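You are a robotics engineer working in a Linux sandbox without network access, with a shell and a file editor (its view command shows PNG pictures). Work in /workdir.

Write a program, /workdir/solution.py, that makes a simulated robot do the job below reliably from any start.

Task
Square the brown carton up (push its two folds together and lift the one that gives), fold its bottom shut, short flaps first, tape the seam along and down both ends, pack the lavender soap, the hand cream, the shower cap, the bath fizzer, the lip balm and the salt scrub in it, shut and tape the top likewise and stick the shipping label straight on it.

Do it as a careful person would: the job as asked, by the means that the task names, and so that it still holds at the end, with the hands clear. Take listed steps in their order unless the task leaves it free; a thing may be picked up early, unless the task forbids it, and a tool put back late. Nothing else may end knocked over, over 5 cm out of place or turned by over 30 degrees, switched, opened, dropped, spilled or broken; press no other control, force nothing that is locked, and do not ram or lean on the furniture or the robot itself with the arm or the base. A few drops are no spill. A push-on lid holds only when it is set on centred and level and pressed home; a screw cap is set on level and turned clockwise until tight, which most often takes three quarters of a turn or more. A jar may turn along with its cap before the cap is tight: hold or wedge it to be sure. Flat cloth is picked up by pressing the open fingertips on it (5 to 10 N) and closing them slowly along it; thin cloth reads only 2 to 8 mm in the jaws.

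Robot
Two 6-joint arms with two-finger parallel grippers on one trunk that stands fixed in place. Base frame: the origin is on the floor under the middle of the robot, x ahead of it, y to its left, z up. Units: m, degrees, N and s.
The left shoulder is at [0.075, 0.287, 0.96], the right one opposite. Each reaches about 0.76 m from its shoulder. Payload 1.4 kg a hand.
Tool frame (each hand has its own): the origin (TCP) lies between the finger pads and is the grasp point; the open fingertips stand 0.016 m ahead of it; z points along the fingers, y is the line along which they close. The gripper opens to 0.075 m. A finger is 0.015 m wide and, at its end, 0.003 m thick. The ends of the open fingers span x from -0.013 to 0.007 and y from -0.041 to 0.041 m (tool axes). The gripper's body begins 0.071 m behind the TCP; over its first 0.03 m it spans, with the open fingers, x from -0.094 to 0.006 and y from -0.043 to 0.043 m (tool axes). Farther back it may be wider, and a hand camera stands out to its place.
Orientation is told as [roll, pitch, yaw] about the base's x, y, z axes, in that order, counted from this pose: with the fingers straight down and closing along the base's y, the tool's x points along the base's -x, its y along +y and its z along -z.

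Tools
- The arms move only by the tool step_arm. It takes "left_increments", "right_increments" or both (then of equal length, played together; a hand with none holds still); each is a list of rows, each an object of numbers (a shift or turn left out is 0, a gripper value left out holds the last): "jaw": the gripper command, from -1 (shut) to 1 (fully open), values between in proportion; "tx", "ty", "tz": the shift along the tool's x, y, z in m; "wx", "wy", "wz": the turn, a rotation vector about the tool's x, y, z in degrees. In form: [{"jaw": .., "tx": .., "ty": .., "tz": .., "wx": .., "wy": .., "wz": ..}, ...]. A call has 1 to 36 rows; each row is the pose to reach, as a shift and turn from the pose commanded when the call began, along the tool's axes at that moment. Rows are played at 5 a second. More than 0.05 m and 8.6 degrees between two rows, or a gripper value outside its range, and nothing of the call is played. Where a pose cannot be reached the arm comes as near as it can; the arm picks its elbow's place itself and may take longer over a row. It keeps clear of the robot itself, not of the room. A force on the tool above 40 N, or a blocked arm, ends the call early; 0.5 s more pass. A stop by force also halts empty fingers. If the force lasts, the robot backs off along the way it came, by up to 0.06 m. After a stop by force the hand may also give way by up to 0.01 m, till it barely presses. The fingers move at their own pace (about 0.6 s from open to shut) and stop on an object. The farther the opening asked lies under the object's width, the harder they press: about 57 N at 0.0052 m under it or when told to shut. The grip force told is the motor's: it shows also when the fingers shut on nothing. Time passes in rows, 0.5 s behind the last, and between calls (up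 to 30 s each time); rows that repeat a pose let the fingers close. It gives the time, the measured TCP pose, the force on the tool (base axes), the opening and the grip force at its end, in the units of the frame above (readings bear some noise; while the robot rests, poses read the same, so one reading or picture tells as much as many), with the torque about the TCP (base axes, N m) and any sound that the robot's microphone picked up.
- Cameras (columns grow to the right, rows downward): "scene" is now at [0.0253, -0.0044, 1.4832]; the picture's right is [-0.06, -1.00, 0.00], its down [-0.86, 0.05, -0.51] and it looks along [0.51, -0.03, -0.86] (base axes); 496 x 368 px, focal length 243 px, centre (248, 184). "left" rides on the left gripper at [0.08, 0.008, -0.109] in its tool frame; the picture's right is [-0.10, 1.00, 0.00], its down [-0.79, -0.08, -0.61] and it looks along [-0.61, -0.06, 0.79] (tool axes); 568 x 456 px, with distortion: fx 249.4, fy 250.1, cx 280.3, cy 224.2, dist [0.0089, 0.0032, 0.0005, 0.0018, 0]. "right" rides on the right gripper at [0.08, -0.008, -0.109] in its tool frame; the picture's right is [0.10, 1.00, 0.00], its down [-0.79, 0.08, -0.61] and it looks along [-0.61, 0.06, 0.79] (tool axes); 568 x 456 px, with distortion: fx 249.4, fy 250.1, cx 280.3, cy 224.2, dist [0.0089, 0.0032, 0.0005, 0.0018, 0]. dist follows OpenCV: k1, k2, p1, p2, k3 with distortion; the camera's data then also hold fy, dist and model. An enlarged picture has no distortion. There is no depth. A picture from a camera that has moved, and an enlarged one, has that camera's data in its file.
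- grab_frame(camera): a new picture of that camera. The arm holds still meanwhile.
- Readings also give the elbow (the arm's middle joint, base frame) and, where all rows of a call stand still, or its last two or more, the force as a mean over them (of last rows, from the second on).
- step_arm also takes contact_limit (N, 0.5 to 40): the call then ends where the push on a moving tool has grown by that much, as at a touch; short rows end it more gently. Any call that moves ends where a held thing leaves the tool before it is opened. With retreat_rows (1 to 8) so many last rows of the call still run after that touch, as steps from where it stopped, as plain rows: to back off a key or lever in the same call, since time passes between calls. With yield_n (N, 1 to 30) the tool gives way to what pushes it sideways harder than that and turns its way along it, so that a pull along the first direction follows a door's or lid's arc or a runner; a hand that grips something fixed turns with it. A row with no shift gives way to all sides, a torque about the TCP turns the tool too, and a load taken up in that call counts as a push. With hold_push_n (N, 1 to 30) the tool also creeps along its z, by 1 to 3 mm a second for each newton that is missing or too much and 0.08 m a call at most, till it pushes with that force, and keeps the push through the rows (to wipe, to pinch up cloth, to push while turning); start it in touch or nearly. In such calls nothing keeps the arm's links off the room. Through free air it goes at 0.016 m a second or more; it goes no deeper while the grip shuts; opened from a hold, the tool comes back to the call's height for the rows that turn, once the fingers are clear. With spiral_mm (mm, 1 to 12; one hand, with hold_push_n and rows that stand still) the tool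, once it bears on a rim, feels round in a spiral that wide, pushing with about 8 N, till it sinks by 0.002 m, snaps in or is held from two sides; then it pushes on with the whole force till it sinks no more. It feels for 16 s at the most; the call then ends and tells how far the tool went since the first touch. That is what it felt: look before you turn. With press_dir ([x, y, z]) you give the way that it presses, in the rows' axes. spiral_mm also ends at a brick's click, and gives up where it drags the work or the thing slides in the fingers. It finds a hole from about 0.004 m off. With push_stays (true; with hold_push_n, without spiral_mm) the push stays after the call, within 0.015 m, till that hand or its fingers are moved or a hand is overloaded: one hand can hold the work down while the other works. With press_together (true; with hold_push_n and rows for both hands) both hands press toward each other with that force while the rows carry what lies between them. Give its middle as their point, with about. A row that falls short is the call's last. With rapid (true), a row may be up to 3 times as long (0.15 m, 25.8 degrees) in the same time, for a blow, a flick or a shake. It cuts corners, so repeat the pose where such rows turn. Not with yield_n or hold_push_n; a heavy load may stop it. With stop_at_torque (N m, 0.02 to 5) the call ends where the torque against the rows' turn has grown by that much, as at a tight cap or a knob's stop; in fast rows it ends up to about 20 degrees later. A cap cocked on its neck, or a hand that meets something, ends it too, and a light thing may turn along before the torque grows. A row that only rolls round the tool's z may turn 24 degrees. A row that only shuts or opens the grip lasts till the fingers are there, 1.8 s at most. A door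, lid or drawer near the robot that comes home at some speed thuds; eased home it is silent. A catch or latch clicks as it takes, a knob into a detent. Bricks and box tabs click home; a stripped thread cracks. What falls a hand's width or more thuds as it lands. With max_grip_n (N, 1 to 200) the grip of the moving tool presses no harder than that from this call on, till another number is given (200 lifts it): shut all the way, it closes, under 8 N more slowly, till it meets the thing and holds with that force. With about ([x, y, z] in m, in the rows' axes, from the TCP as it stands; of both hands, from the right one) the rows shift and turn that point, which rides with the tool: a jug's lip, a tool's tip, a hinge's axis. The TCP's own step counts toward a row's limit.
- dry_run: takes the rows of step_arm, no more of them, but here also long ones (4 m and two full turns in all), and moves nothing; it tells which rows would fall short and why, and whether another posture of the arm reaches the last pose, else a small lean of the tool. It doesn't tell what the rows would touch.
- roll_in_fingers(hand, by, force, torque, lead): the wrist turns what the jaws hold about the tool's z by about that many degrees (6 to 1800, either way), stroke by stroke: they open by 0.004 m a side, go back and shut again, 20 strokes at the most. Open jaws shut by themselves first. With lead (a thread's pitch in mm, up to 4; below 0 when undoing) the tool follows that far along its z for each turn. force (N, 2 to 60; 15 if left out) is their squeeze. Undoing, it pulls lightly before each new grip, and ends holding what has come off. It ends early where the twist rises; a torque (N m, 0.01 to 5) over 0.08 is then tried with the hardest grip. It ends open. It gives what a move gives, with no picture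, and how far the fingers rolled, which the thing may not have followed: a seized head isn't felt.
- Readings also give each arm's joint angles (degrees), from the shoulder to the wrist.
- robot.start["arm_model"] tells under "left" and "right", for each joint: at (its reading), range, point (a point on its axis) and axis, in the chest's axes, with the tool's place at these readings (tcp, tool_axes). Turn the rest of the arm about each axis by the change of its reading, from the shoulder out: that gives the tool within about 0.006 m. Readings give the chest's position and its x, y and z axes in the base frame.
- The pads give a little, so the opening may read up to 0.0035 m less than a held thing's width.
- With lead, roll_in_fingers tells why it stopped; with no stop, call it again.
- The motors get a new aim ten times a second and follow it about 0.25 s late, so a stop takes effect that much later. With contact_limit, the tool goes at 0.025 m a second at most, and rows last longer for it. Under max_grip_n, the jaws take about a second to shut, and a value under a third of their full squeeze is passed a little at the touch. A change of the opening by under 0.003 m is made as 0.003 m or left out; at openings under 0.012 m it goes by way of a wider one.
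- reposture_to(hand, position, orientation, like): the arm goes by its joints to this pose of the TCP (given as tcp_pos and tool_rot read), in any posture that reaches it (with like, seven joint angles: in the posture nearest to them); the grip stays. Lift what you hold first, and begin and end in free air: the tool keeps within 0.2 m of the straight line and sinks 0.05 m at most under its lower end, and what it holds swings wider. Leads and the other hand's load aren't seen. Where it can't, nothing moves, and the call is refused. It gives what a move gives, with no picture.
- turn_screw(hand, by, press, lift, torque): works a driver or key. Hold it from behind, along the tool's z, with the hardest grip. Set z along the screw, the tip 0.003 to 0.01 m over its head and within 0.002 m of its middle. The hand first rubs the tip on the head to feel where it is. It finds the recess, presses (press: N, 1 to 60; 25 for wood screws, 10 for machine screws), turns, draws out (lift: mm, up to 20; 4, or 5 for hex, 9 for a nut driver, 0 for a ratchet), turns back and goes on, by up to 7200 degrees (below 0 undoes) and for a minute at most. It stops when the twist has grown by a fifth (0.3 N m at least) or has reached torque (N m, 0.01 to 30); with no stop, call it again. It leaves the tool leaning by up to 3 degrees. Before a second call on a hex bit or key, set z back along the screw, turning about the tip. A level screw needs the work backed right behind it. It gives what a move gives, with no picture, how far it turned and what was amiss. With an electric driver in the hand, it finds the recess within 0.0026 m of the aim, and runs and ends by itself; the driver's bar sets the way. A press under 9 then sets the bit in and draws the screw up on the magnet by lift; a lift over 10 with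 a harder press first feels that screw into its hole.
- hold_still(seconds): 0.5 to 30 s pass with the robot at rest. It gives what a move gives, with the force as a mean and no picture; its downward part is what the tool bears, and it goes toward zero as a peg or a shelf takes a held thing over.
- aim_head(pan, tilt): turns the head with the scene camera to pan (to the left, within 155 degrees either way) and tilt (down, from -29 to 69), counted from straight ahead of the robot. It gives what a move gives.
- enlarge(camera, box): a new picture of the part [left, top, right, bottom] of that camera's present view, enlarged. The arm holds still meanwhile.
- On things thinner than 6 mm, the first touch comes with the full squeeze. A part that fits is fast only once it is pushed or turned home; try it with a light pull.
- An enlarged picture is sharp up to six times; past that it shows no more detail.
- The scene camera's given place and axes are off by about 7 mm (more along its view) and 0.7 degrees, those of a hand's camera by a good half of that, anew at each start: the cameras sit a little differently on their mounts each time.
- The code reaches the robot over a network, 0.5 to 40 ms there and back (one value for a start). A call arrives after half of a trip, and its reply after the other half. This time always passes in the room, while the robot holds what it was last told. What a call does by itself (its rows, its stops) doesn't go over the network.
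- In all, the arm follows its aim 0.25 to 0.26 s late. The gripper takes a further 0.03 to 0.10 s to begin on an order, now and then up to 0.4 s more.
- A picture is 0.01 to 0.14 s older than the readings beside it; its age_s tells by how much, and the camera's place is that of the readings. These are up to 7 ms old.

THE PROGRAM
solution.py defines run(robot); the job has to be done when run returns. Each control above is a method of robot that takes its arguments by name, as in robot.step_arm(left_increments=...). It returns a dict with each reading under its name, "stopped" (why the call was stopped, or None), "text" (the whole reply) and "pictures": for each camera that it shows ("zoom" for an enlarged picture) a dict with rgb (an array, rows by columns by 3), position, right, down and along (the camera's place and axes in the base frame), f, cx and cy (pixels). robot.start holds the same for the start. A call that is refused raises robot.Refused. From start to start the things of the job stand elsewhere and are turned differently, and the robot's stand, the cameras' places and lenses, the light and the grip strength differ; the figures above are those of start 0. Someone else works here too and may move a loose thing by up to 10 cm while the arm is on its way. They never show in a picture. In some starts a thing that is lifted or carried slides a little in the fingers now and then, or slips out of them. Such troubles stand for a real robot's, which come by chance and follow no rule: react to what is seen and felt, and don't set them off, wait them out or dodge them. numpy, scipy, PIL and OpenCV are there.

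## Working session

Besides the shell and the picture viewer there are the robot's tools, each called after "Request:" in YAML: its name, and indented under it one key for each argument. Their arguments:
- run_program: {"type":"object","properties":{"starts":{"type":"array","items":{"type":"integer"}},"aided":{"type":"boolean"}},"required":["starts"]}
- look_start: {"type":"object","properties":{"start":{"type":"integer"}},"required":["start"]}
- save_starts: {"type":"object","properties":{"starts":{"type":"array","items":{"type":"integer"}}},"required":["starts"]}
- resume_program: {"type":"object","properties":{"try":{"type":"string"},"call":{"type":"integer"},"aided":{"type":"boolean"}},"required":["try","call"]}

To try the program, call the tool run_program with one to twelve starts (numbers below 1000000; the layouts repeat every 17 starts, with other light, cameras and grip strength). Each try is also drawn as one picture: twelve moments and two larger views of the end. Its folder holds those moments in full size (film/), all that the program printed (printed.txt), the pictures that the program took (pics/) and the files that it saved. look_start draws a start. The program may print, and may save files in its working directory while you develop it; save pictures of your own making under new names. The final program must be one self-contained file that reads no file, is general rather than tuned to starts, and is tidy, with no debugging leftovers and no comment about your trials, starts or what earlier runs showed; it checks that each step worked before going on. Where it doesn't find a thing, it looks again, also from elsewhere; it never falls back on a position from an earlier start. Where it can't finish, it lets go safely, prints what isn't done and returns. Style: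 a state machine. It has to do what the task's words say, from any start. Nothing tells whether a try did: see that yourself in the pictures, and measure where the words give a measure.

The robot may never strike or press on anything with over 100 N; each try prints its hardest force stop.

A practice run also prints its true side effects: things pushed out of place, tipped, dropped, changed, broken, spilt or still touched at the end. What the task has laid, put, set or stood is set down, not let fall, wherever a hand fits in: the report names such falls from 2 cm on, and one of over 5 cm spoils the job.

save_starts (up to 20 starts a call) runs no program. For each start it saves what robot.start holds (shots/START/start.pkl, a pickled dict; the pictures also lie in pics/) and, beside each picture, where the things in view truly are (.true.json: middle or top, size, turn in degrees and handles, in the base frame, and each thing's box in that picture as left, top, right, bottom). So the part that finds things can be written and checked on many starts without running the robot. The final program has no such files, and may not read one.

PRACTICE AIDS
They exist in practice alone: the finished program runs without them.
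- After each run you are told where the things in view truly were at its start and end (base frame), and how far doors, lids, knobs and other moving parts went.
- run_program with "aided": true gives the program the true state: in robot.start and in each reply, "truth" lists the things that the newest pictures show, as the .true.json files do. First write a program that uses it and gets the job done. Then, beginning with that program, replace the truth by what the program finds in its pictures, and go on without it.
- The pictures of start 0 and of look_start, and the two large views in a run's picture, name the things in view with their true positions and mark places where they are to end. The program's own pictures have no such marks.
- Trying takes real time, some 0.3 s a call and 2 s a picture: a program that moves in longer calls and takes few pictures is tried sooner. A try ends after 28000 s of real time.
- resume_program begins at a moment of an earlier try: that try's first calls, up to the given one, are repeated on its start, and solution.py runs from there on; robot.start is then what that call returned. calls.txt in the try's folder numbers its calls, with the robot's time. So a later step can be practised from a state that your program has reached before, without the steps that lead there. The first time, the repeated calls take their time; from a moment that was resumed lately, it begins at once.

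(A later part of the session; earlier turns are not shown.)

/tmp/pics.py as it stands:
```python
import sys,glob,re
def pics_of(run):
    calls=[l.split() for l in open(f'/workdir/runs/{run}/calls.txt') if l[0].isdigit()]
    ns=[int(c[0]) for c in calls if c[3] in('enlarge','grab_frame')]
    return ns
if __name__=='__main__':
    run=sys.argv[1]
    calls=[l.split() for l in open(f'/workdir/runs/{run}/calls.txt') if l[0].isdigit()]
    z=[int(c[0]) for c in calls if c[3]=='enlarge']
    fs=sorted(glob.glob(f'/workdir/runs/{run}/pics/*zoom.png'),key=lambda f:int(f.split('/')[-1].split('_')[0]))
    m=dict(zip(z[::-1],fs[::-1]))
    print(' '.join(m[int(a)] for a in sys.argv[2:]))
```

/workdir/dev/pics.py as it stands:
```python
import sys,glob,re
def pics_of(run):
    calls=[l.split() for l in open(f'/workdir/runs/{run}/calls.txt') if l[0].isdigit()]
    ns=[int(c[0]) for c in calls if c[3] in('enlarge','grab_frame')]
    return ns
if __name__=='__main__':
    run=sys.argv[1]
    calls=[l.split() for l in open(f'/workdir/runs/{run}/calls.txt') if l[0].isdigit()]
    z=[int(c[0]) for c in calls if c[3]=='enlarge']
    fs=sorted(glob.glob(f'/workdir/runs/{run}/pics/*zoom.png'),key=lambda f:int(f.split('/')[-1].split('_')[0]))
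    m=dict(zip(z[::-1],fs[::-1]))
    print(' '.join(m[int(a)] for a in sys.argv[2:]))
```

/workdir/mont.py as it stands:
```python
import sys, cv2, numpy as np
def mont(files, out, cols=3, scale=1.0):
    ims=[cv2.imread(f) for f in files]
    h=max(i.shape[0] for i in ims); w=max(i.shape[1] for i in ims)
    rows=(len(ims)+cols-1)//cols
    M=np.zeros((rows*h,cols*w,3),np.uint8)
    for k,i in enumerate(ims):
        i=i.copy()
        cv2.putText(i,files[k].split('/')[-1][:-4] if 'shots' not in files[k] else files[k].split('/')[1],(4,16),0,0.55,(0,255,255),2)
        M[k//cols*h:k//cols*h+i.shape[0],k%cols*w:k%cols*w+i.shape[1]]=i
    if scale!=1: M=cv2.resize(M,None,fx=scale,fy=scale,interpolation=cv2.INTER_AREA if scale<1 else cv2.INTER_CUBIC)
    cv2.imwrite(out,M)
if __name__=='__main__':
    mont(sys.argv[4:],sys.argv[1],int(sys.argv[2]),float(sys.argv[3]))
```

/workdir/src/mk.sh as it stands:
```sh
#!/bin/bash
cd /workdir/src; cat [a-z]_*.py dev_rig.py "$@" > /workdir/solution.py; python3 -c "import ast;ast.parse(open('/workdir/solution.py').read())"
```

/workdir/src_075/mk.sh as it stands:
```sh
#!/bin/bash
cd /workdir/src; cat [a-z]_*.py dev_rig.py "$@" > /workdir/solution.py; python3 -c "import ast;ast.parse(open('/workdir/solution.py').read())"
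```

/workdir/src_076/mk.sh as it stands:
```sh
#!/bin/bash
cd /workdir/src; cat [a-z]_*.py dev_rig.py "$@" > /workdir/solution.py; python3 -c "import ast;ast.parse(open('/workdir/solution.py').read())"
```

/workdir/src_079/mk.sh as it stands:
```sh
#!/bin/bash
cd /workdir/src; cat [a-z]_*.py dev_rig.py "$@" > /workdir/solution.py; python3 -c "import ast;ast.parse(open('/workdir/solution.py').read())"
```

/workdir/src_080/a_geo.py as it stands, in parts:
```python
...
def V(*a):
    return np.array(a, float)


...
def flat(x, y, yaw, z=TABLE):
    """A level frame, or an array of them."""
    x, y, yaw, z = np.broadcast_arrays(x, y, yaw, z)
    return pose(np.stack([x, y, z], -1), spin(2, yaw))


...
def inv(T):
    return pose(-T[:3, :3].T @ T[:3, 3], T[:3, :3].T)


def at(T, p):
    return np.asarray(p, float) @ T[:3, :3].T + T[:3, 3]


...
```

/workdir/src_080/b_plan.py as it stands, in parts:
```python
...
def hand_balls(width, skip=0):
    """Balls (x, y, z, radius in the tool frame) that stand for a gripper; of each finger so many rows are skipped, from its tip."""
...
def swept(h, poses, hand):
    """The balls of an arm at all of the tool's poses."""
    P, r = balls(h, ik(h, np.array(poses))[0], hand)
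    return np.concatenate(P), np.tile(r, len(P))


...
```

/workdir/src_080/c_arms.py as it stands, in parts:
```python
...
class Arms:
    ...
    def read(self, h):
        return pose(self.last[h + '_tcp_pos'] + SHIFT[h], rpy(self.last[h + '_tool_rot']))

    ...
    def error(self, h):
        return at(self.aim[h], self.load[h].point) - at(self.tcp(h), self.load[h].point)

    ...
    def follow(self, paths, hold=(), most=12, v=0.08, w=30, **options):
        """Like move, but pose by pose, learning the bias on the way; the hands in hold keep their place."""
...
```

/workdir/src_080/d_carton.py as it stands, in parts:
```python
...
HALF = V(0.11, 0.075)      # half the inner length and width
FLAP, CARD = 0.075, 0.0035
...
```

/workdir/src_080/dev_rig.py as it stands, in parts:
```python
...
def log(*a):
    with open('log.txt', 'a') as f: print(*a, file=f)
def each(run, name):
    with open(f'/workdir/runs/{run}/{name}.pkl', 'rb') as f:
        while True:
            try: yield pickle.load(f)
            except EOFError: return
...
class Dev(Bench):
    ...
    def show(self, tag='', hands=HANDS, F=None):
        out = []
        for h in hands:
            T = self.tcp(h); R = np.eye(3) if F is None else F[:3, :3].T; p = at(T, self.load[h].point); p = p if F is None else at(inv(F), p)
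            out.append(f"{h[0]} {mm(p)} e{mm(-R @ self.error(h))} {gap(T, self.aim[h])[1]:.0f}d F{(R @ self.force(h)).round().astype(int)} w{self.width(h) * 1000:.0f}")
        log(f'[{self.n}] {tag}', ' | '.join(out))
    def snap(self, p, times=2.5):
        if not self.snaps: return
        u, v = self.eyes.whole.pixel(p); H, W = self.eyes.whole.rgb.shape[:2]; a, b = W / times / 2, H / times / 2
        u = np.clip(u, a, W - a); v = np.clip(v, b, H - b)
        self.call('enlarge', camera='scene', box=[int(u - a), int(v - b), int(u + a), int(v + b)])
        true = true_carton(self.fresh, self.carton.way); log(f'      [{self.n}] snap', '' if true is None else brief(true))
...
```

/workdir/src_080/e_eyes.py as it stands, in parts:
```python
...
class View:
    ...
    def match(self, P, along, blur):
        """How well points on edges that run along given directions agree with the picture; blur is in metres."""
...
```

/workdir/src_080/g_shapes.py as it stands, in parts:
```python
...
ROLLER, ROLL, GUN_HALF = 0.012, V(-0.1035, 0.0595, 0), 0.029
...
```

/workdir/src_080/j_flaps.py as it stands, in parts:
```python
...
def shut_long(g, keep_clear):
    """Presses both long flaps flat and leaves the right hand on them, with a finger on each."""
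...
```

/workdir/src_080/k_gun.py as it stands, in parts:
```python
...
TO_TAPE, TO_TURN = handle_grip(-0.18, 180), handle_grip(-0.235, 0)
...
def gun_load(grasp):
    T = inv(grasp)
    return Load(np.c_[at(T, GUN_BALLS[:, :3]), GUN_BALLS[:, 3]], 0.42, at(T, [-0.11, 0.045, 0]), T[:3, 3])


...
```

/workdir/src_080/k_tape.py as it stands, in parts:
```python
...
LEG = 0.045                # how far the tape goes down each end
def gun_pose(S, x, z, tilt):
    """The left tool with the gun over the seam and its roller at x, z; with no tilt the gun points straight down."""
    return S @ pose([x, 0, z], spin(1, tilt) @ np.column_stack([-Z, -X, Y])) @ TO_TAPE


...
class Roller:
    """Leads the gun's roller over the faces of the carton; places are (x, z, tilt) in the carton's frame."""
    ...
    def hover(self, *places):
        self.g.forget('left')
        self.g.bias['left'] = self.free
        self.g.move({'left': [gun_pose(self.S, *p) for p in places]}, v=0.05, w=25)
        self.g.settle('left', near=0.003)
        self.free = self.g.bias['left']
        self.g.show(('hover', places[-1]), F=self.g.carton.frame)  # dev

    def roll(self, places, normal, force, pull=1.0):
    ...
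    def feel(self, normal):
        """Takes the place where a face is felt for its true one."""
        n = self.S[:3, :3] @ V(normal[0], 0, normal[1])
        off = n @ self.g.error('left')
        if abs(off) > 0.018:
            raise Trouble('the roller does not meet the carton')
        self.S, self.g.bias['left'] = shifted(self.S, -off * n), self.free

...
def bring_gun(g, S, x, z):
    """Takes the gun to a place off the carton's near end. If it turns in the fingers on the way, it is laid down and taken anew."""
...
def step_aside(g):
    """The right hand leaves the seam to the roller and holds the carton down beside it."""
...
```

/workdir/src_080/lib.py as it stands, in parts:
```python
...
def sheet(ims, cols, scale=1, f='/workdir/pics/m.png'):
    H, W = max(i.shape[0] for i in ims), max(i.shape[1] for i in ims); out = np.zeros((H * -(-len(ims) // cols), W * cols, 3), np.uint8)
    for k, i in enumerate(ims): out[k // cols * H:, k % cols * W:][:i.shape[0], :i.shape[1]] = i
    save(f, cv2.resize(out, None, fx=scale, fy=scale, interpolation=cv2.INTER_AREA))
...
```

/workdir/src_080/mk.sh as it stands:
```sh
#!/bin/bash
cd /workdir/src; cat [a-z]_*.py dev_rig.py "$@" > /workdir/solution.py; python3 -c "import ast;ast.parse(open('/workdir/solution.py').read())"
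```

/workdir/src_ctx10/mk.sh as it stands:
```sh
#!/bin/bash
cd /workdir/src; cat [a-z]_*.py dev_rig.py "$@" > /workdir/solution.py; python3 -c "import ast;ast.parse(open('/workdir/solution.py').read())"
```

```bash
cd /workdir/src; cat > x6.py <<'E'
def trial(g, job):
    carton, hand = g.carton, np.r_[hand_balls(0.02), gun_load(TO_TAPE).balls]
    shut_long(g, swept('left', [gun_pose(carton.frame, x, carton.rim + z, 0) for x, z in ((-0.145, -LEG), (-0.125, 0.02), (-0.075, 0.015))], hand))
    rim, gun, near = g.carton.rim, Roller(g), (-1, 0)
    end, top, low = HALF[0] + CARD + ROLLER, rim + CARD + ROLLER, rim + CARD - LEG
    bring_gun(g, gun.S, -end - 0.022, low)
    gun.hover((-end - 0.018, low, 0))
    g.heard = ''
    def look(tag):
        log('##', tag, repr(g.heard)); g.snap(at(gun.S, V(-end, 0, low)), 4); g.heard = ''
    for f in (26, 32):
        g.push['right'] = -f * Z
        g.follow({'right': [g.aim['right']] * 2}); g.show('press', F=gun.S)
    for share in (0.5, 1, 1):
        gun.roll([(-end, low, 0)], near, share * 6.5, 0)
    gun.feel(near)
    look('landed')
    force = 6.5
    while 'rip' not in g.heard and force < 14 and abs(g.error('left') @ gun.S[:3, 0]) < 0.005:
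        force += 1
        gun.roll([(-end, low, 0)], near, force, 0)
    look(f'pressed {force}')
    gun.roll([(-end, z, 0) for z in np.arange(low + 0.006, rim - 0.01, 0.006)], near, min(force, 10))
    look('rolled')
    gun.roll([(-end, rim - 0.006, 0)], near, 3.5)
    gun.hover((-end + 0.003, top, 0), (-0.108, top + 0.002, 0), (-0.092, top, 0))
    look('over')
    for share in (0.5, 1, 1):
        gun.roll([(-0.09, top - 0.001, 0)], (0, 1), share * 7, 0)
    force = 7
    while 'rip' not in g.heard and force < 22:
        force += 1.5
        gun.roll([(-0.09, top - 0.001, 0)], (0, 1), force, 0)
    look(f'top {force}')
    gun.roll([(-0.076, top, 0)], (0, 1), force, 0)
    step_aside(g)
    for x, f in zip(np.linspace(-0.062, 0.098, 9), (force, force, force, 13, 13, 11, 11, 9.5, 9.5)):
        log('   force', f); gun.roll([(x, top, np.interp(x, (-0.062, 0.02, 0.098), (0, 30, 62)))], (0, 1), f)
    look('seam')
    gun.hover((0.098, top + 0.1, 50))
    look('off')
E
./mk.sh x6.py
```

```text
(no output)
```

Request:
resume_program:
  try: "081_start33"
  call: 363
  aided: true

```text
start 33: the program ran to its end; ended at 565 s after 90 calls; force stops 0; side effects: pc carton front bottom is still touched; pc gun is still touched; pc carton back bottom is still touched; picture: runs/083_start33/film.png
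truly, at the start (base frame, m): lavender soap middle [0.476, -0.424, 0.758], turned 40.0 degrees; brown carton inside top [0.413, 0.119, 0.818], turned -63.0 degrees; hand cream middle [0.437, -0.347, 0.759], turned 34.0 degrees; shower cap middle [0.37, -0.291, 0.757], turned 40.0 degrees; bath fizzer middle [0.462, -0.222, 0.762], turned 34.0 degrees; lip balm middle [0.52, -0.285, 0.754], turned 37.0 degrees; salt scrub middle [0.558, -0.358, 0.762], turned 37.0 degrees; shipping label middle [0.643, 0.271, 0.815], turned -85.0 degrees; gift tray middle [0.465, -0.326, 0.745], turned 37.0 degrees; brown carton left bottom flap middle [0.361, 0.132, 0.748], turned to 0.0 degrees (shut 90.0, open 0.0); brown carton right bottom flap middle [0.46, -0.065, 0.744], turned to -0.0 degrees (shut 90.0, open 0.0); brown carton back bottom flap middle [0.441, -0.035, 0.751], turned to 0.0 degrees (shut 90.0, open 0.0); brown carton front bottom flap middle [0.374, 0.099, 0.742], turned to 0.0 degrees (shut 90.0, open 0.0); brown carton left wall middle [0.437, 0.17, 0.748], turned to 2.0 degrees (shut 90.0, open 0.0); brown carton back wall middle [0.52, 0.005, 0.751], turned to 178.0 degrees (shut 90.0, open 0.0); brown carton left top flap middle [0.513, 0.208, 0.748], turned to 0.0 degrees (shut 90.0, open 0.0)
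truly, at the end (base frame, m): brown carton middle [0.413, 0.008, 0.863], turned -163.0 degrees; lavender soap middle [0.476, -0.424, 0.758], turned 40.0 degrees; brown carton inside top [0.436, -0.065, 0.907], turned -163.0 degrees; hand cream middle [0.437, -0.347, 0.759], turned 34.0 degrees; shower cap middle [0.37, -0.291, 0.757], turned 40.0 degrees; bath fizzer middle [0.462, -0.222, 0.762], turned 34.0 degrees; lip balm middle [0.52, -0.285, 0.754], turned 37.0 degrees; salt scrub middle [0.558, -0.358, 0.762], turned 37.0 degrees; shipping label middle [0.643, 0.271, 0.815], turned -85.0 degrees; brown carton front bottom flap middle [0.424, -0.029, 0.913], turned to 90.3 degrees (shut 90.0, open 0.0); brown carton back bottom flap middle [0.443, -0.104, 0.918], turned to 83.1 degrees (shut 90.0, open 0.0); red tape gun middle [0.555, 0.111, 1.157], turned -149.0 degrees; brown carton right bottom flap middle [0.363, -0.089, 0.909], turned to 90.0 degrees (shut 90.0, open 0.0); brown carton back wall middle [0.454, -0.14, 0.863], turned to 91.7 degrees (shut 90.0, open 0.0); brown carton right wall middle [0.327, -0.099, 0.863], turned to 88.3 degrees (shut 90.0, open 0.0); brown carton back top flap middle [0.45, -0.128, 0.776], turned to 19.8 degrees (shut 90.0, open 0.0)
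truly, parts that move: brown carton left bottom flap turns from 90 (shut) to 0 (open) degrees: 0 at the start, 0 to 90.1 on the way, 90 at the end; brown carton right bottom flap turns from 90 (shut) to 0 (open) degrees: -0 at the start, -0 to 90.1 on the way, 90 at the end; brown carton back bottom flap turns from 90 (shut) to 0 (open) degrees: 0 at the start, 0 to 90.3 on the way, 83.1 at the end; brown carton front bottom flap turns from 90 (shut) to 0 (open) degrees: 0 at the start, 0 to 90.4 on the way, 90.3 at the end; brown carton left wall turns from 90 (shut) to 0 (open) degrees: 2 at the start, 2 to 89.1 on the way, 88.3 at the end; brown carton back wall turns from 90 (shut) to 0 (open) degrees: 178 at the start, 90.9 to 178 on the way, 91.7 at the end; brown carton left top flap turns from 90 (shut) to 0 (open) degrees: 0 at the start, 0 to 0 on the way, 0 at the end; brown carton right wall turns from 90 (shut) to 0 (open) degrees: 89.1 at the start, 88.3 to 89.1 on the way, 88.3 at the end
```

```bash
cd /workdir; tail -n +14 runs/083_start33/log.txt | cut -c1-150
```

```text
[395] ('hover', (np.float64(-0.1435), 0.1345, 0)) l [-144    0  133] e[ 0  0 -1] 0d F[ 0 -2  0] w22 | r [ 51   5 185] e[-3  4 -1] 1d F[  1   1 -20] w6
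[397] press l [-144    0  134] e[ 0  0 -1] 0d F[-1 -1  0] w22 | r [ 50   5 179] e[-4  4 -7] 2d F[  1  -1 -26] w66
[399] press l [-144    0  134] e[ 0  0 -1] 0d F[-2 -1 -1] w22 | r [ 51   4 179] e[-3  3 -7] 2d F[ -1   0 -31] w66
[400] [-0.126  0.134  0.   ] l [-125   -2  138] e[ 1 -2  4] 1d F[ 4  2 -1] w22 | r [ 51   4 179] e[-3  3 -7] 2d F[  0   0 -31] w66
[401] [-0.126  0.134  0.   ] l [-127   -1  137] e[-1 -1  2] 1d F[ 6 -1 -3] w22 | r [ 51   4 179] e[-3  3 -7] 2d F[ -1  -1 -30] w66
[402] [-0.126  0.134  0.   ] l [-127   -1  136] e[-1 -1  2] 1d F[ 6 -2  0] w22 | r [ 51   4 179] e[-3  3 -7] 2d F[  1   0 -30] w66
## landed ''
      [403] snap 433 -14 35 89 90 90 90 90
[404] [-0.126  0.134  0.   ] l [-127   -1  136] e[ 0 -1  2] 1d F[ 5 -2  2] w22 | r [ 51   4 179] e[-3  3 -7] 2d F[  0  -1 -31] w66
[405] [-0.126  0.134  0.   ] l [-126   -1  137] e[ 1 -1  3] 1d F[ 7  0 -2] w22 | r [ 51   4 179] e[-3  3 -7] 2d F[  0   0 -31] w66
[406] [-0.126  0.134  0.   ] l [-124   -1  138] e[ 3 -1  4] 1d F[ 9 -2  1] w22 | r [ 51   4 179] e[-3  3 -7] 2d F[  0  -1 -31] w66
[407] [-0.126  0.134  0.   ] l [-120   -3  139] e[ 7 -3  4] 1d F[10 -3  0] w23 | r [ 51   4 179] e[-3  3 -7] 2d F[  0  -1 -31] w66
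## pressed 10.5 ''
      [408] snap 433 -14 35 89 90 90 90 90
[409] [-0.126  0.14   0.   ] l [-118    0  141] e[9 0 0] 1d F[11  1  3] w23 | r [ 51   4 179] e[-3  3 -7] 2d F[  0   0 -31] w66
[410] [-0.126  0.147  0.   ] l [-118    3  143] e[ 9  3 -3] 1d F[11 -1  4] w23 | r [ 51   4 179] e[-3  3 -7] 2d F[  0  -1 -31] w66
[411] [-0.126  0.153  0.   ] l [-117    4  147] e[10  4 -6] 1d F[ 8 -1  2] w23 | r [ 51   4 179] e[-3  3 -7] 2d F[  0   1 -31] w66
[412] [-0.126  0.159  0.   ] l [-115    2  157] e[12  2 -2] 1d F[11  1  2] w23 | r [ 51   4 179] e[-3  3 -7] 2d F[  0   0 -31] w66
[413] [-0.126  0.165  0.   ] l [-114   -1  163] e[13 -1 -1] 1d F[9 0 3] w23 | r [ 51   4 179] e[-3  3 -7] 2d F[  0   0 -32] w66
## rolled ''
      [414] snap 433 -14 35 88 90 90 90 90
[415] [-0.126  0.17   0.   ] l [-115   -8  183] e[12 -8 13] 2d F[4 0 0] w22 | r [ 51   4 178] e[-3  3 -8] 2d F[ -1   0 -30] w66
[417] ('hover', (-0.092, 0.1915, 0)) l [-94   1 192] e[0 1 0] 0d F[ 0  1 -1] w22 | r [ 51   3 178] e[-2  3 -8] 2d F[  0   0 -30] w66
## over ''
      [418] snap 435 -16 35 88 90 90 90 90
[419] [-0.09  0.19  0.  ] l [-94   2 189] e[-2  2 -1] 1d F[0 0 0] w22 | r [ 51   3 178] e[-2  3 -8] 2d F[  0  -1 -30] w66
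[420] [-0.09  0.19  0.  ] l [-95  -1 190] e[-4 -1 -1] 1d F[  1  -1 -10] w22 | r [ 51   3 178] e[-2  3 -8] 2d F[  0   0 -30] w66
[421] [-0.09  0.19  0.  ] l [-95  -3 189] e[-3 -3 -1] 1d F[ 1 -1 -5] w22 | r [ 51   3 178] e[-2  3 -8] 2d F[  0  -1 -30] w66
[422] [-0.09  0.19  0.  ] l [-94  -3 191] e[-3 -3  0] 1d F[ 1  2 -8] w22 | r [ 51   3 178] e[-2  3 -8] 2d F[  0   0 -30] w66
[423] [-0.09  0.19  0.  ] l [-94   0 191] e[-2  0  0] 1d F[  0   1 -10] w22 | r [ 51   3 178] e[-2  3 -8] 2d F[  0  -1 -31] w66
[424] [-0.09  0.19  0.  ] l [-93   0 191] e[-2  0  1] 0d F[  0   1 -10] w22 | r [ 51   3 178] e[-2  3 -8] 2d F[ -1   0 -31] w66
[425] [-0.09  0.19  0.  ] l [-93   1 191] e[-1  1  0] 1d F[  1   0 -11] w22 | r [ 51   3 178] e[-2  3 -8] 2d F[  0   0 -30] w66
[426] [-0.09  0.19  0.  ] l [-93  -1 189] e[-1 -1 -2] 0d F[  1  -2 -17] w22 | r [ 51   3 178] e[-2  3 -8] 2d F[  0  -1 -30] w66
[427] [-0.09  0.19  0.  ] l [-93  -1 191] e[-1 -1  1] 1d F[  2  -1 -17] w22 | r [ 51   3 177] e[-3  3 -9] 2d F[  0  -1 -29] w66
[428] [-0.09  0.19  0.  ] l [-93  -1 191] e[-2 -1  1] 0d F[  2   1 -17] w22 | r [ 51   3 178] e[-2  3 -8] 2d F[  0  -1 -31] w66
[429] [-0.09  0.19  0.  ] l [-93  -1 191] e[-1 -1  0] 0d F[  2   1 -17] w22 | r [ 51   3 178] e[-2  3 -8] 2d F[  1   0 -30] w66
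[430] [-0.09  0.19  0.  ] l [-92   2 188] e[ 0  2 -2] 0d F[  2   1 -18] w22 | r [ 51   3 178] e[-2  3 -8] 2d F[  0   1 -31] w66
[431] [-0.09  0.19  0.  ] l [-92   2 186] e[-1  2 -4] 1d F[  2   1 -22] w22 | r [ 51   3 177] e[-3  3 -9] 2d F[  0   0 -30] w66
## top 22.0 ''
      [432] snap 435 -16 35 88 90 90 90 90
[433] [-0.076  0.192  0.   ] l [-81   1 186] e[-4  1 -6] 1d F[  3  -2 -23] w22 | r [ 51   3 177] e[-3  2 -9] 2d F[  0   0 -30] w66
   choose holding_pose right 2789 room 39 clear 15 apart 60
   force 22.0
[439] [-0.062  0.192  0.   ] l [-60   2 185] e[ 4  2 -6] 1d F[  1   1 -20] w22 | r [  7 -56 176] e[-3  2 -8] 1d F[ -1  -1 -24] w0
   force 22.0
[440] [-0.042  0.192  7.317] l [-37  -1 187] e[ 7 -1 -5] 2d F[  2   0 -23] w22 | r [  7 -56 176] e[-3  2 -8] 1d F[  0   0 -24] w0
   force 22.0
[441] [-0.022  0.192 14.634] l [-23  -3 187] e[ 0 -3 -4] 1d F[  4  -1 -22] w22 | r [  8 -56 176] e[-2  2 -8] 1d F[  1  -2 -25] w0
   force 13
[442] [-0.002  0.192 21.951] l [ -3   0 192] e[0 0 0] 1d F[  3   0 -17] w22 | r [  8 -56 176] e[-2  2 -8] 1d F[  1  -1 -24] w0
   force 13
[443] [ 0.018  0.192 29.268] l [ 16   2 192] e[0 2 1] 1d F[  3   0 -13] w22 | r [  8 -57 176] e[-2  1 -8] 1d F[  0  -1 -23] w0
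   force 11
[444] [ 0.038  0.192 37.385] l [ 34   8 181] e[ -3   8 -10] 2d F[ 4 -1 -8] w22 | r [  9 -57 176] e[-1  1 -8] 0d F[  1  -1 -24] w0
   force 11
[445] [ 0.058  0.192 45.59 ] l [ 41   9 180] e[-16   9 -11] 4d F[ 5 -2 -9] w22 | r [  9 -57 176] e[-1  1 -8] 0d F[ -1  -2 -24] w0
   force 9.5
[446] [ 0.078  0.192 53.795] l [115  -1 142] e[ 39  -1 -50] 11d F[ 5 -3  0] w22 | r [  9 -57 176] e[-1  1 -8] 0d F[ -1  -1 -24] w0
[448] ('hover', array([ 0.078 ,  0.1935, 53.7949])) l [ 76   0 193] e[0 0 0] 0d F[ 0  1 -2] w22 | r [  9 -57 176] e[-1  1 -8] 0d F[  0  -1 -23] w0
   force 9.5
[449] [ 0.098  0.192 62.   ] l [125  -1 147] e[ 29  -1 -45] 11d F[ 3 -3 -1] w22 | r [  9 -57 176] e[-1  1 -8] 0d F[ -1  -1 -24] w0
[450] ('hover', array([ 0.098 ,  0.1935, 62.    ])) l [ 96  -1 191] e[ 0 -1 -3] 1d F[-1  2 -1] w22 | r [  9 -57 176] e[-1  1 -8] 0d F[  0  -1 -24] w0
## seam ''
      [451] snap 433 -66 17 88 90 90 90 83
[452] ('hover', (0.098, 0.2915, 50)) l [ 96  -1 289] e[-1 -1 -2] 0d F[-3  3  0] w22 | r [  9 -57 176] e[-1  1 -8] 0d F[ -1  -2 -23] w0
## off ''
      [453] snap 433 -66 17 88 90 90 90 83
```

```bash
cd /workdir; python3 mont.py pics/m.png 3 0.9 $(python3 dev/pics.py 083_start33 403 414 418 432 451 453)
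```

```text
(no output)
```

View /workdir/pics/m.png

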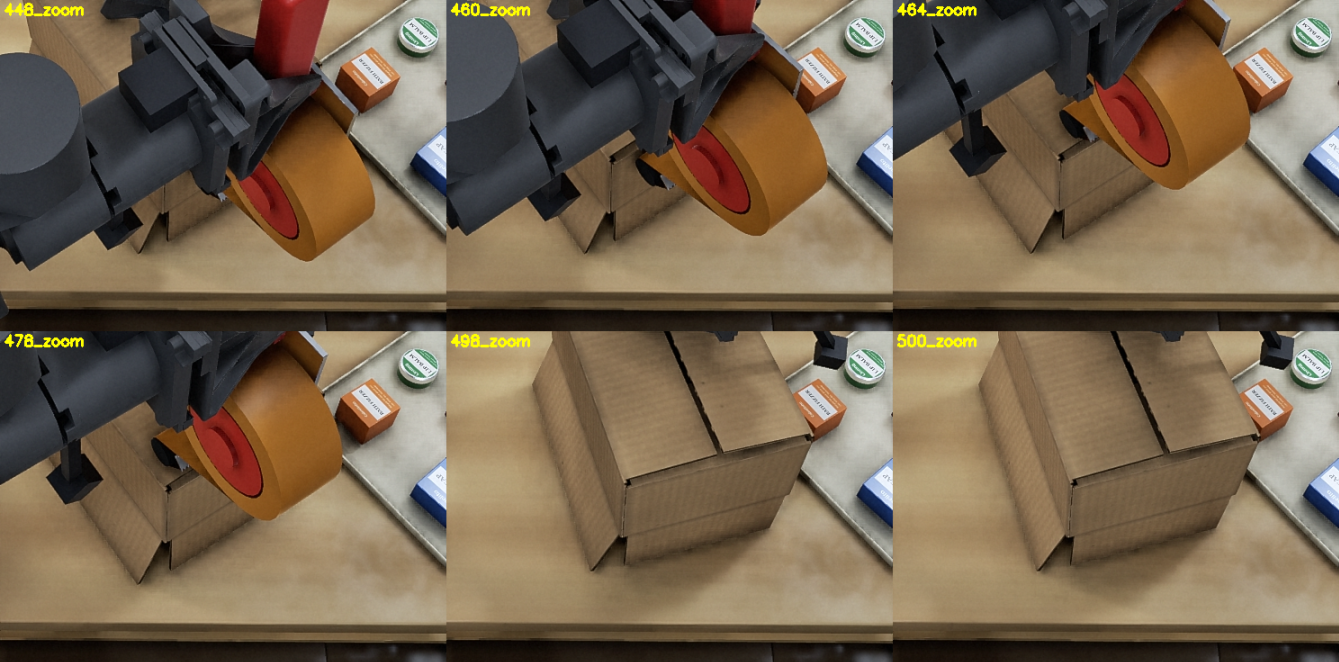

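```bash
cd /workdir; for d in runs/07[569]* runs/08*; do grep -h -A1 "\] gun l\|choose bring_gun" $d/log.txt | grep -v "^--\|choose\|call\|hover" | awk -v d=${d:5} '/gun l/{g=$0; sub(/.*F/,"F",g)} /slip/{printf "%s %s %s\n", d, g, $0; g="      ->"}' | cut -c1-110 | sed 's/rate \[[^]]*\]//' | paste - - | sed 's/\t[0-9]*_start[0-9]*//'; done; python3 - <<'E'
exec(open('/workdir/src/lib.py').read())
ims=[]
for run in ('083_start33','081_start30','081_start21'):
    L=list(each(run,'slips'))
    ims+=[cv2.imdecode(l[3][4],1) for l in L[:2]]
sheet([ims[i] for i in (0,2,4,1,3,5)],3,0.75)
E
```

```text
076_start0 F[-3 -2 -1] w22    slip [-6  0] -2.3  roller [0 0 1]       ->    slip [-7  0] -2.9  roller [0 0 3]
076_start15 F[-2 -2 -3] w22    slip [-12  -3] -8.7  roller [-4  0 15]       ->    slip [-7 -1] -3.3  roller [-1  0  3]
076_start2 F[2 4 0] w22    slip [-6 -2] -3.7  roller [-2  0  5]       ->    slip [-10  -2] -7.0  roller [-3  0 12]
076_start2 F[-2 -4  0] w22    slip [-3 -3] -3.7  roller [-3  0  8]       ->    slip [-3 -3] -3.6  roller [-3  0  8]
076_start6 F[ 1 -1 -1] w22    slip [-4 -2] -3.6  roller [-2  0  7]       ->    slip [-3 -2] -3.3  roller [-2  0  7]
076_start6 F[-2  0  0] w22    slip [-1 -1] -3.0  roller [-1  0  8]       ->    slip [0 2] -8.4  roller [ 1  0 26]
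076_start6 F[ 3  2 -1] w22    slip [-5 -2] -3.9  roller [-2  0  7]       ->    slip [-3 -2] -2.3  roller [-2  0  4]
076_start6 F[ 0 -1 -2] w22    slip [-3 -1] -3.8  roller [-2  0  9]       ->    slip [-2 -2] -3.4  roller [-2  0  9]
079_start12 F[-3 -3 -1] w22    slip [-6 -1] -1.5  roller [-1  0 -1]       ->    slip [-10  -2] -6.0  roller [-3  0  9]
079_start3 F[ 1  2 -2] w22    slip [-5 -1] -3.3  roller [-1  0  5]       ->    slip [-5 -2] -3.3  roller [-2  0  6]
079_start3 F[-1 -1 -1] w22    slip [-9 -1] -5.6  roller [-2  0  9]       ->    slip [-10  -2] -6.8  roller [-3  0 12]
079_start4 F[0 0 0] w22    slip [-5  1] -2.6  roller [1 0 3]       ->    slip [-5  1] -3.0  roller [1 0 5]
079_start4 F[-2  0  1] w22    slip [-3 -2] -3.0  roller [-2  0  6]       ->    slip [-3 -2] -2.9  roller [-2  0  6]
079_start4 F[2 1 0] w22    slip [-3 -1] -2.2  roller [-1  0  4]       ->    slip [-4 -1] -3.4  roller [-1  0  6]
079_start7 F[2 0 0] w22    slip [-3 -1] -3.7  roller [-1  0  8]       ->    slip [-5  1] -5.8  roller [ 1  0 14]
079_start7 F[ 2  2 -2] w22    slip [-2 -2] -3.4  roller [-2  0  9]       ->    slip [-5  3] -7.8  roller [ 2  0 19]
079_start7 F[ 3  2 -1] w22    slip [-6 -1] -6.0  roller [-2  0 12]       ->    slip [-4 -1] -3.4  roller [-1  0  7]
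080_start12 F[1 2 1] w22    slip [-5 -1] -3.6  roller [-2  0  7]       ->    slip [-9 -3] -8.3  roller [-4  0 17]
080_start12 F[2 2 0] w22    slip [-3  0] -2.3  roller [0 0 4]       ->    slip [-4 -1] -3.1  roller [-1  0  6]
081_start21 F[-2  0 -1] w22    slip [-4 -1] -3.1  roller [-1  0  6]       ->    slip [-4 -1] -2.9  roller [-1  0  5]
081_start21 F[3 0 0] w22    slip [-4  0] -2.2  roller [0 0 3]       ->    slip [-4  0] -2.5  roller [0 0 4]
081_start30 F[-1  0  0] w22    slip [-1 -1] -2.4  roller [-1  0  6]       ->    slip [-2 -1] -3.0  roller [-1  0  7]
081_start30 F[0 1 0] w22    slip [-4 -1] -3.4  roller [-1  0  6]       ->    slip [-3 -1] -2.4  roller [-1  0  5]
081_start31 F[-3 -2 -2] w22    slip [-1 -2] -2.6  roller [-2  0  8]       ->    slip [-2 -3] -4.5  roller [-3  0 12]
081_start33 F[ 1  1 -2] w22    slip [-9 -1] -5.3  roller [-1  0  7]       ->    slip [-5  0] -1.4  roller [ 0  0 -1]
081_start33 F[2 1 0] w22    slip [-10   0] -5.5  roller [-1  0  8]       ->    slip [-7  0] -2.7  roller [0 0 2]
081_start33 F[-3 -2 -2] w22    slip [-10  -1] -5.8  roller [-2  0  9]       ->    slip [-11  -2] -7.4  roller [-3  0 13]
082_start33 F[2 1 0] w22    slip [-10   0] -4.7  roller [0 0 5]       ->    slip [-6  1] -1.2  roller [ 1  0 -2]
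083_start33 F[ 1  1 -2] w22    slip [-7  0] -3.9  roller [0 0 5]       ->    slip [-4  1] -1.6  roller [1 0 1]
```

View /workdir/pics/m.png

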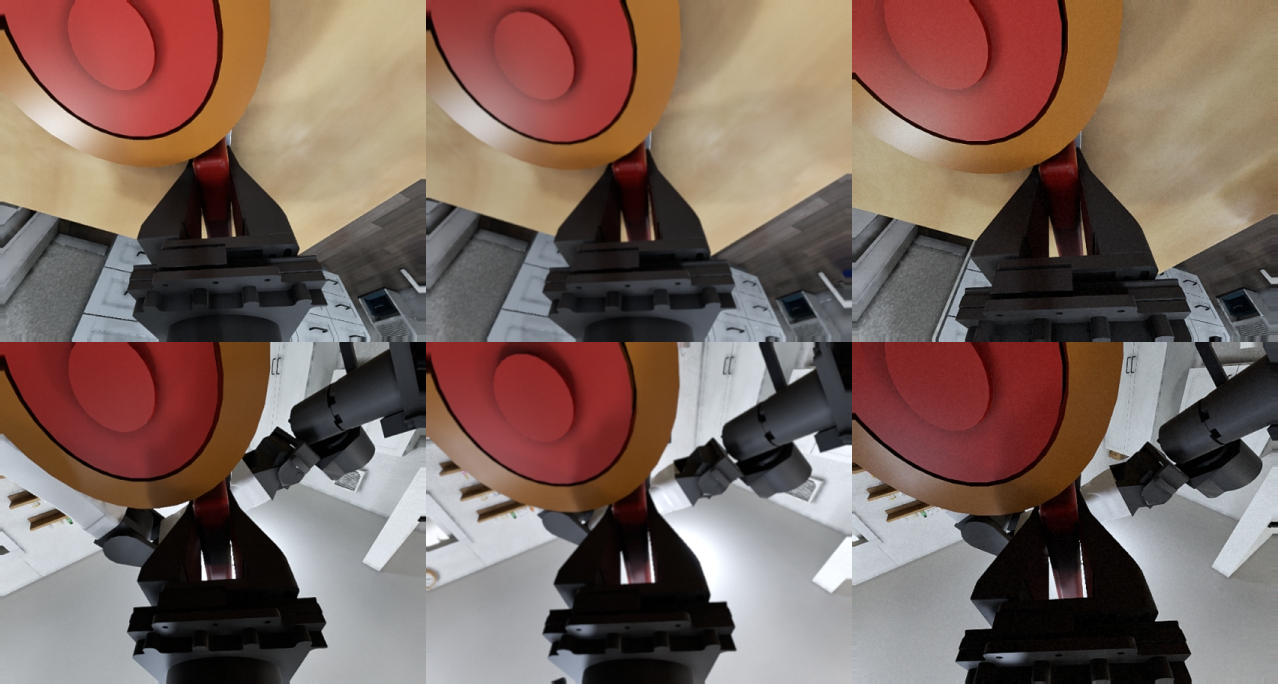

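```bash
cd /workdir; cat > /tmp/off.py <<'E'
exec(open('/workdir/src/lib.py').read())
import re
for run in sys.argv[1:]:
    ds = {d['n']: d for d in each(run if run[:3] not in ('082','083') else '081_start33', 'states')}; d = ds.get(363) if run[:3] in ('082','083') else None; out=[]; h=''; true=None
    for l in list(open(f'/workdir/runs/{run}/log.txt'))+['== end call 0']:
        if l.startswith('=='):
            if out: print(run, ' '.join(out))
            d = ds[int(l.split()[3])] if l.startswith('== tape') else None; out=[]
        if not d: continue
        if 'heard:' in l: h=('R' if 'rip' in l else '')+('S' if 'snap' in l else ''); continue
        m = re.match(r" +\[(\d+)\] snap (\d.*)", l)
        if m: true=V(*map(float,m[2].split()[:3]))*(.001,.001,1); out.append('.')
        m = re.match(r"\[\d+\] \[(.*?)\] l \[ *(-?\d+) +(-?\d+) +(-?\d+)\]", l)
        if m:
            p=at(inv(flat(*true))@flat(*d['x']['carton'][:3]), V(*map(int, m.groups()[1:]))/1000)
            out.append(f'{p[1]*1000:.0f}{h}')
        if l.startswith('['): h=''
E
python3 /tmp/off.py 076_start0 076_start15 076_start2 076_start6 079_start12 079_start3 079_start4 079_start7 080_start12 081_start21 081_start30 081_start31 081_start33 082_start33 083_start33
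```

```text
076_start0 . . 3 3R 3 . 3R 5R 7 3R 3 8 5R . 5R 6R 5R 5R 4R 2R 2R 1R 0 5 3R 2 0 . -12 -11S
076_start15 . . 7 7R 7 . 4R 7R 8 7R 6 8 11 . 9R 10 9R 9R 7R 5R 3R 1R 1 3 3 3R 2 . 1 4 3 3S
076_start2 . . 9 8R 8 . 7R 6 8 3R 3 6 6 . 9 9RS 8R 7R 4R 0R -0 12
076_start2 . . -3R -3 -3 . -7R -3 -4R -5R -7 -6 -4R . -4R -6 -1R -0R -3R -5R -5 -7R -7 -5 -5R -4 -5 . -6 -8 -7S
076_start6 . . 6 6R 7 . 4R 6 6R 7R 6 6 8R . 9R 7R 7R 9R 7R 6R 3 2R 2 4 3R 3 6 . 1 3S
076_start6 . . 7 8R 7 . 6R 5 5 7R 5 6R 7 . 12R 11R 11R 14 13 13R 11R 14 13 14 13 12 13 . 15 16 16S
076_start6 . . -3 -2R -3 . -5RS -5 -4R -7R -5 -5 -5 . -1R -2R -0R 1R 1R -1R -2 1 1R -0 -0R -1R -2 . 5 5S
079_start12 . . 4R 4 4 . -5R -3R -6 -2R -2 -1 -3R . -3R -2 -2R -1R -3R -3R -2R -3R -4R -6 -7R -7 -3 -5R -4 -5 . -15 -16 -15S
079_start3 . . 11R 11 11 . 7R 8R 6 9R 8 8 7R . 10R 9 9R 13R 10R 8 7R 7R 6R 6 5R 3 4 4R 5 5 . 3 5S
079_start3 . . 4R 4 4 . 2R 3R 2 4R 4 5 5R . 7R 7 7R 8R 6R 7R 7R 7R 8R 6 4R 4 5 6R 3 6 . 6 10S
079_start4 . . 12R 12 12 . 7R 10 7R 6R 9 11 10 . 13 10 13 12 11S 12 9R 10 11R 8R 6R 5 5 6 6 6 . 10 13S
079_start4 . . 2 2 2 1 1R . -0R 1 3 -2R -1R -1 0 0 . 2R 3 2R 1R 0R -2R -1R -2R -5R -5 -7 -8 -8R -9R -8 -6R -6 . -5 -4S
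079_start4 . . 11R 12 12 . 8R 10R 9 9R 9 10 10R . 11R 11 9R 9R 9R 9R 10R 7R 4R 5 -1R 1 0 1R 2 3 . 6 7S
079_start7 . . 9R 10 11 . 6R 8 6R 5R 8 10 9R . 13R 10 10R 12R 12R 10R 10R 8R 6R 5R 4R 5 4 4 6 6R . 7 5 6 5S
079_start7 . . 0 1R 2 . -2R -0 -3R 1R 0 1 2R . 4R 6R 4 4R 6R 4R 4R 4R 6R 6 2R 3 2 3R 2 1 . 6 9S
080_start12 . . 5R 5 6 . 3R 4R -0 5R 5 6 7R . 7R 7 7R 6R 6R 5R 4R 4R 3R 2 1R -0 1 -0R -1 2 . 5 6S
081_start21 . . 12R 12 12 . 8R 10 8 10R 9 10 9R . 11R 10 11R 13R 9R 9R 10R 8R 7R 3R 2R 0 0 1R 7 7 . -1 -1 -3 -5 -6
081_start21 . . -1R -1 -1 . -3R -2R -4 -0R -1 1 -0R . 2R 2 2R 1R 2R 2R -0R 1R 2R 0 -3R -2 -1 -1R -1 -1 . -2 1S
081_start30 . . 5R 5 5 . 2R 3 0R 1R 2 2 1 . 5R 6 6R 6R 4R 5R 3R 2R 1R 1 0R 0 -1 0R 0 0 . 6 7 5 1 0S
081_start30 . . 6R 6 6 . 3R 6R 3 4R 4 4 3R . 7R 9R 6 7R 7R 6R 5R 3R 4R 3 -2R -1 0 1R -1 0 . 1 4S
081_start31 . . 9R 8 8 . 5R 6 3R 2R 2 4 5R . 7R 7 6R 7R 6R 7R 5R 4R 5R 3 1R 1 2 2R 2 2 . 7 8 2 -1R -2R
081_start33 . . 11 10 10 10 12 13
081_start33 . . 7 7 6 6 7 9
081_start33 . . 8 7 7 7 7 8
082_start33 . . . 11 10 10 . 10R 11 . 12R . 10R 10 10 10 9 8 10 .
083_start33 . . 10 11 11 . 25 25 25 22 . 25 28 29 27 24 . 17 . 30 27 25 25 28 28 29 27 27 27 27 30 30 . 29 29 26 24 26 28 34 35 23 23 . .
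```

```bash
cd /workdir; sed -n '298,330p' runs/081_start33/log.txt | cut -c1-190; python3 mont.py pics/m.png 3 0.8 $(python3 dev/pics.py 081_start33 370 379 432 437 ) $(python3 dev/pics.py 081_start21 $(grep -A1 "shut l" runs/081_start21/log.txt | grep snap | sed 's/.*\[\([0-9]*\)\].*/\1/' | sed -n '2p;4p'))
```

```text
   choose back_off left 4 room 25 clear -18 apart 34
TROUBLE recover let_go there is no free way for the left arm
   choose back_off left 3 room 18 clear -19 apart 60
   choose back_off right 1 room 13 clear 9 apart 60
      [540] see label feeder: 639 268 5 r0.91 n186 | true 643 271 5
      [541] see carton: 535 29 45 62 48 106 87 9 r0.18 n413 | true 546 -27 72 90 nan nan nan nan
      [542] see carton: 543 -39 72 79 88 42 -1 43 r0.53 n832 (-100) (319) | true 546 -27 72 90 nan nan nan nan
      [543] see tray: 461 -323 37 r0.83 n165 
      [544] see leaflet: 794 29 2 r0.84 n216 
      [545] see lavender soap: 473 -422 40 0 0 0 r0.92 n116 | true 476 -424 40
      [546] see hand cream: 435 -346 34 0 0 0 r0.90 n125 | true 437 -347 34
      [547] see salt scrub: 555 -356 0 0 0 0 r0.79 n67 | true 558 -358 37
      [548] see shower cap: 368 -291 40 0 0 0 r0.89 n98 | true 370 -291 40
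      [549] see bath fizzer: 460 -221 -55 0 0 0 r0.91 n88 | true 462 -222 34
      [550] see lip balm: 512 -281 0 0 0 0 r0.68 n58 | true 520 -285 37
      [551] see lip balm: 512 -281 0 0 0 0 r0.65 n116 (58) (58) | true 520 -285 37
      [552] see tape gun: 501 441 -58 r0.81 n275 
```

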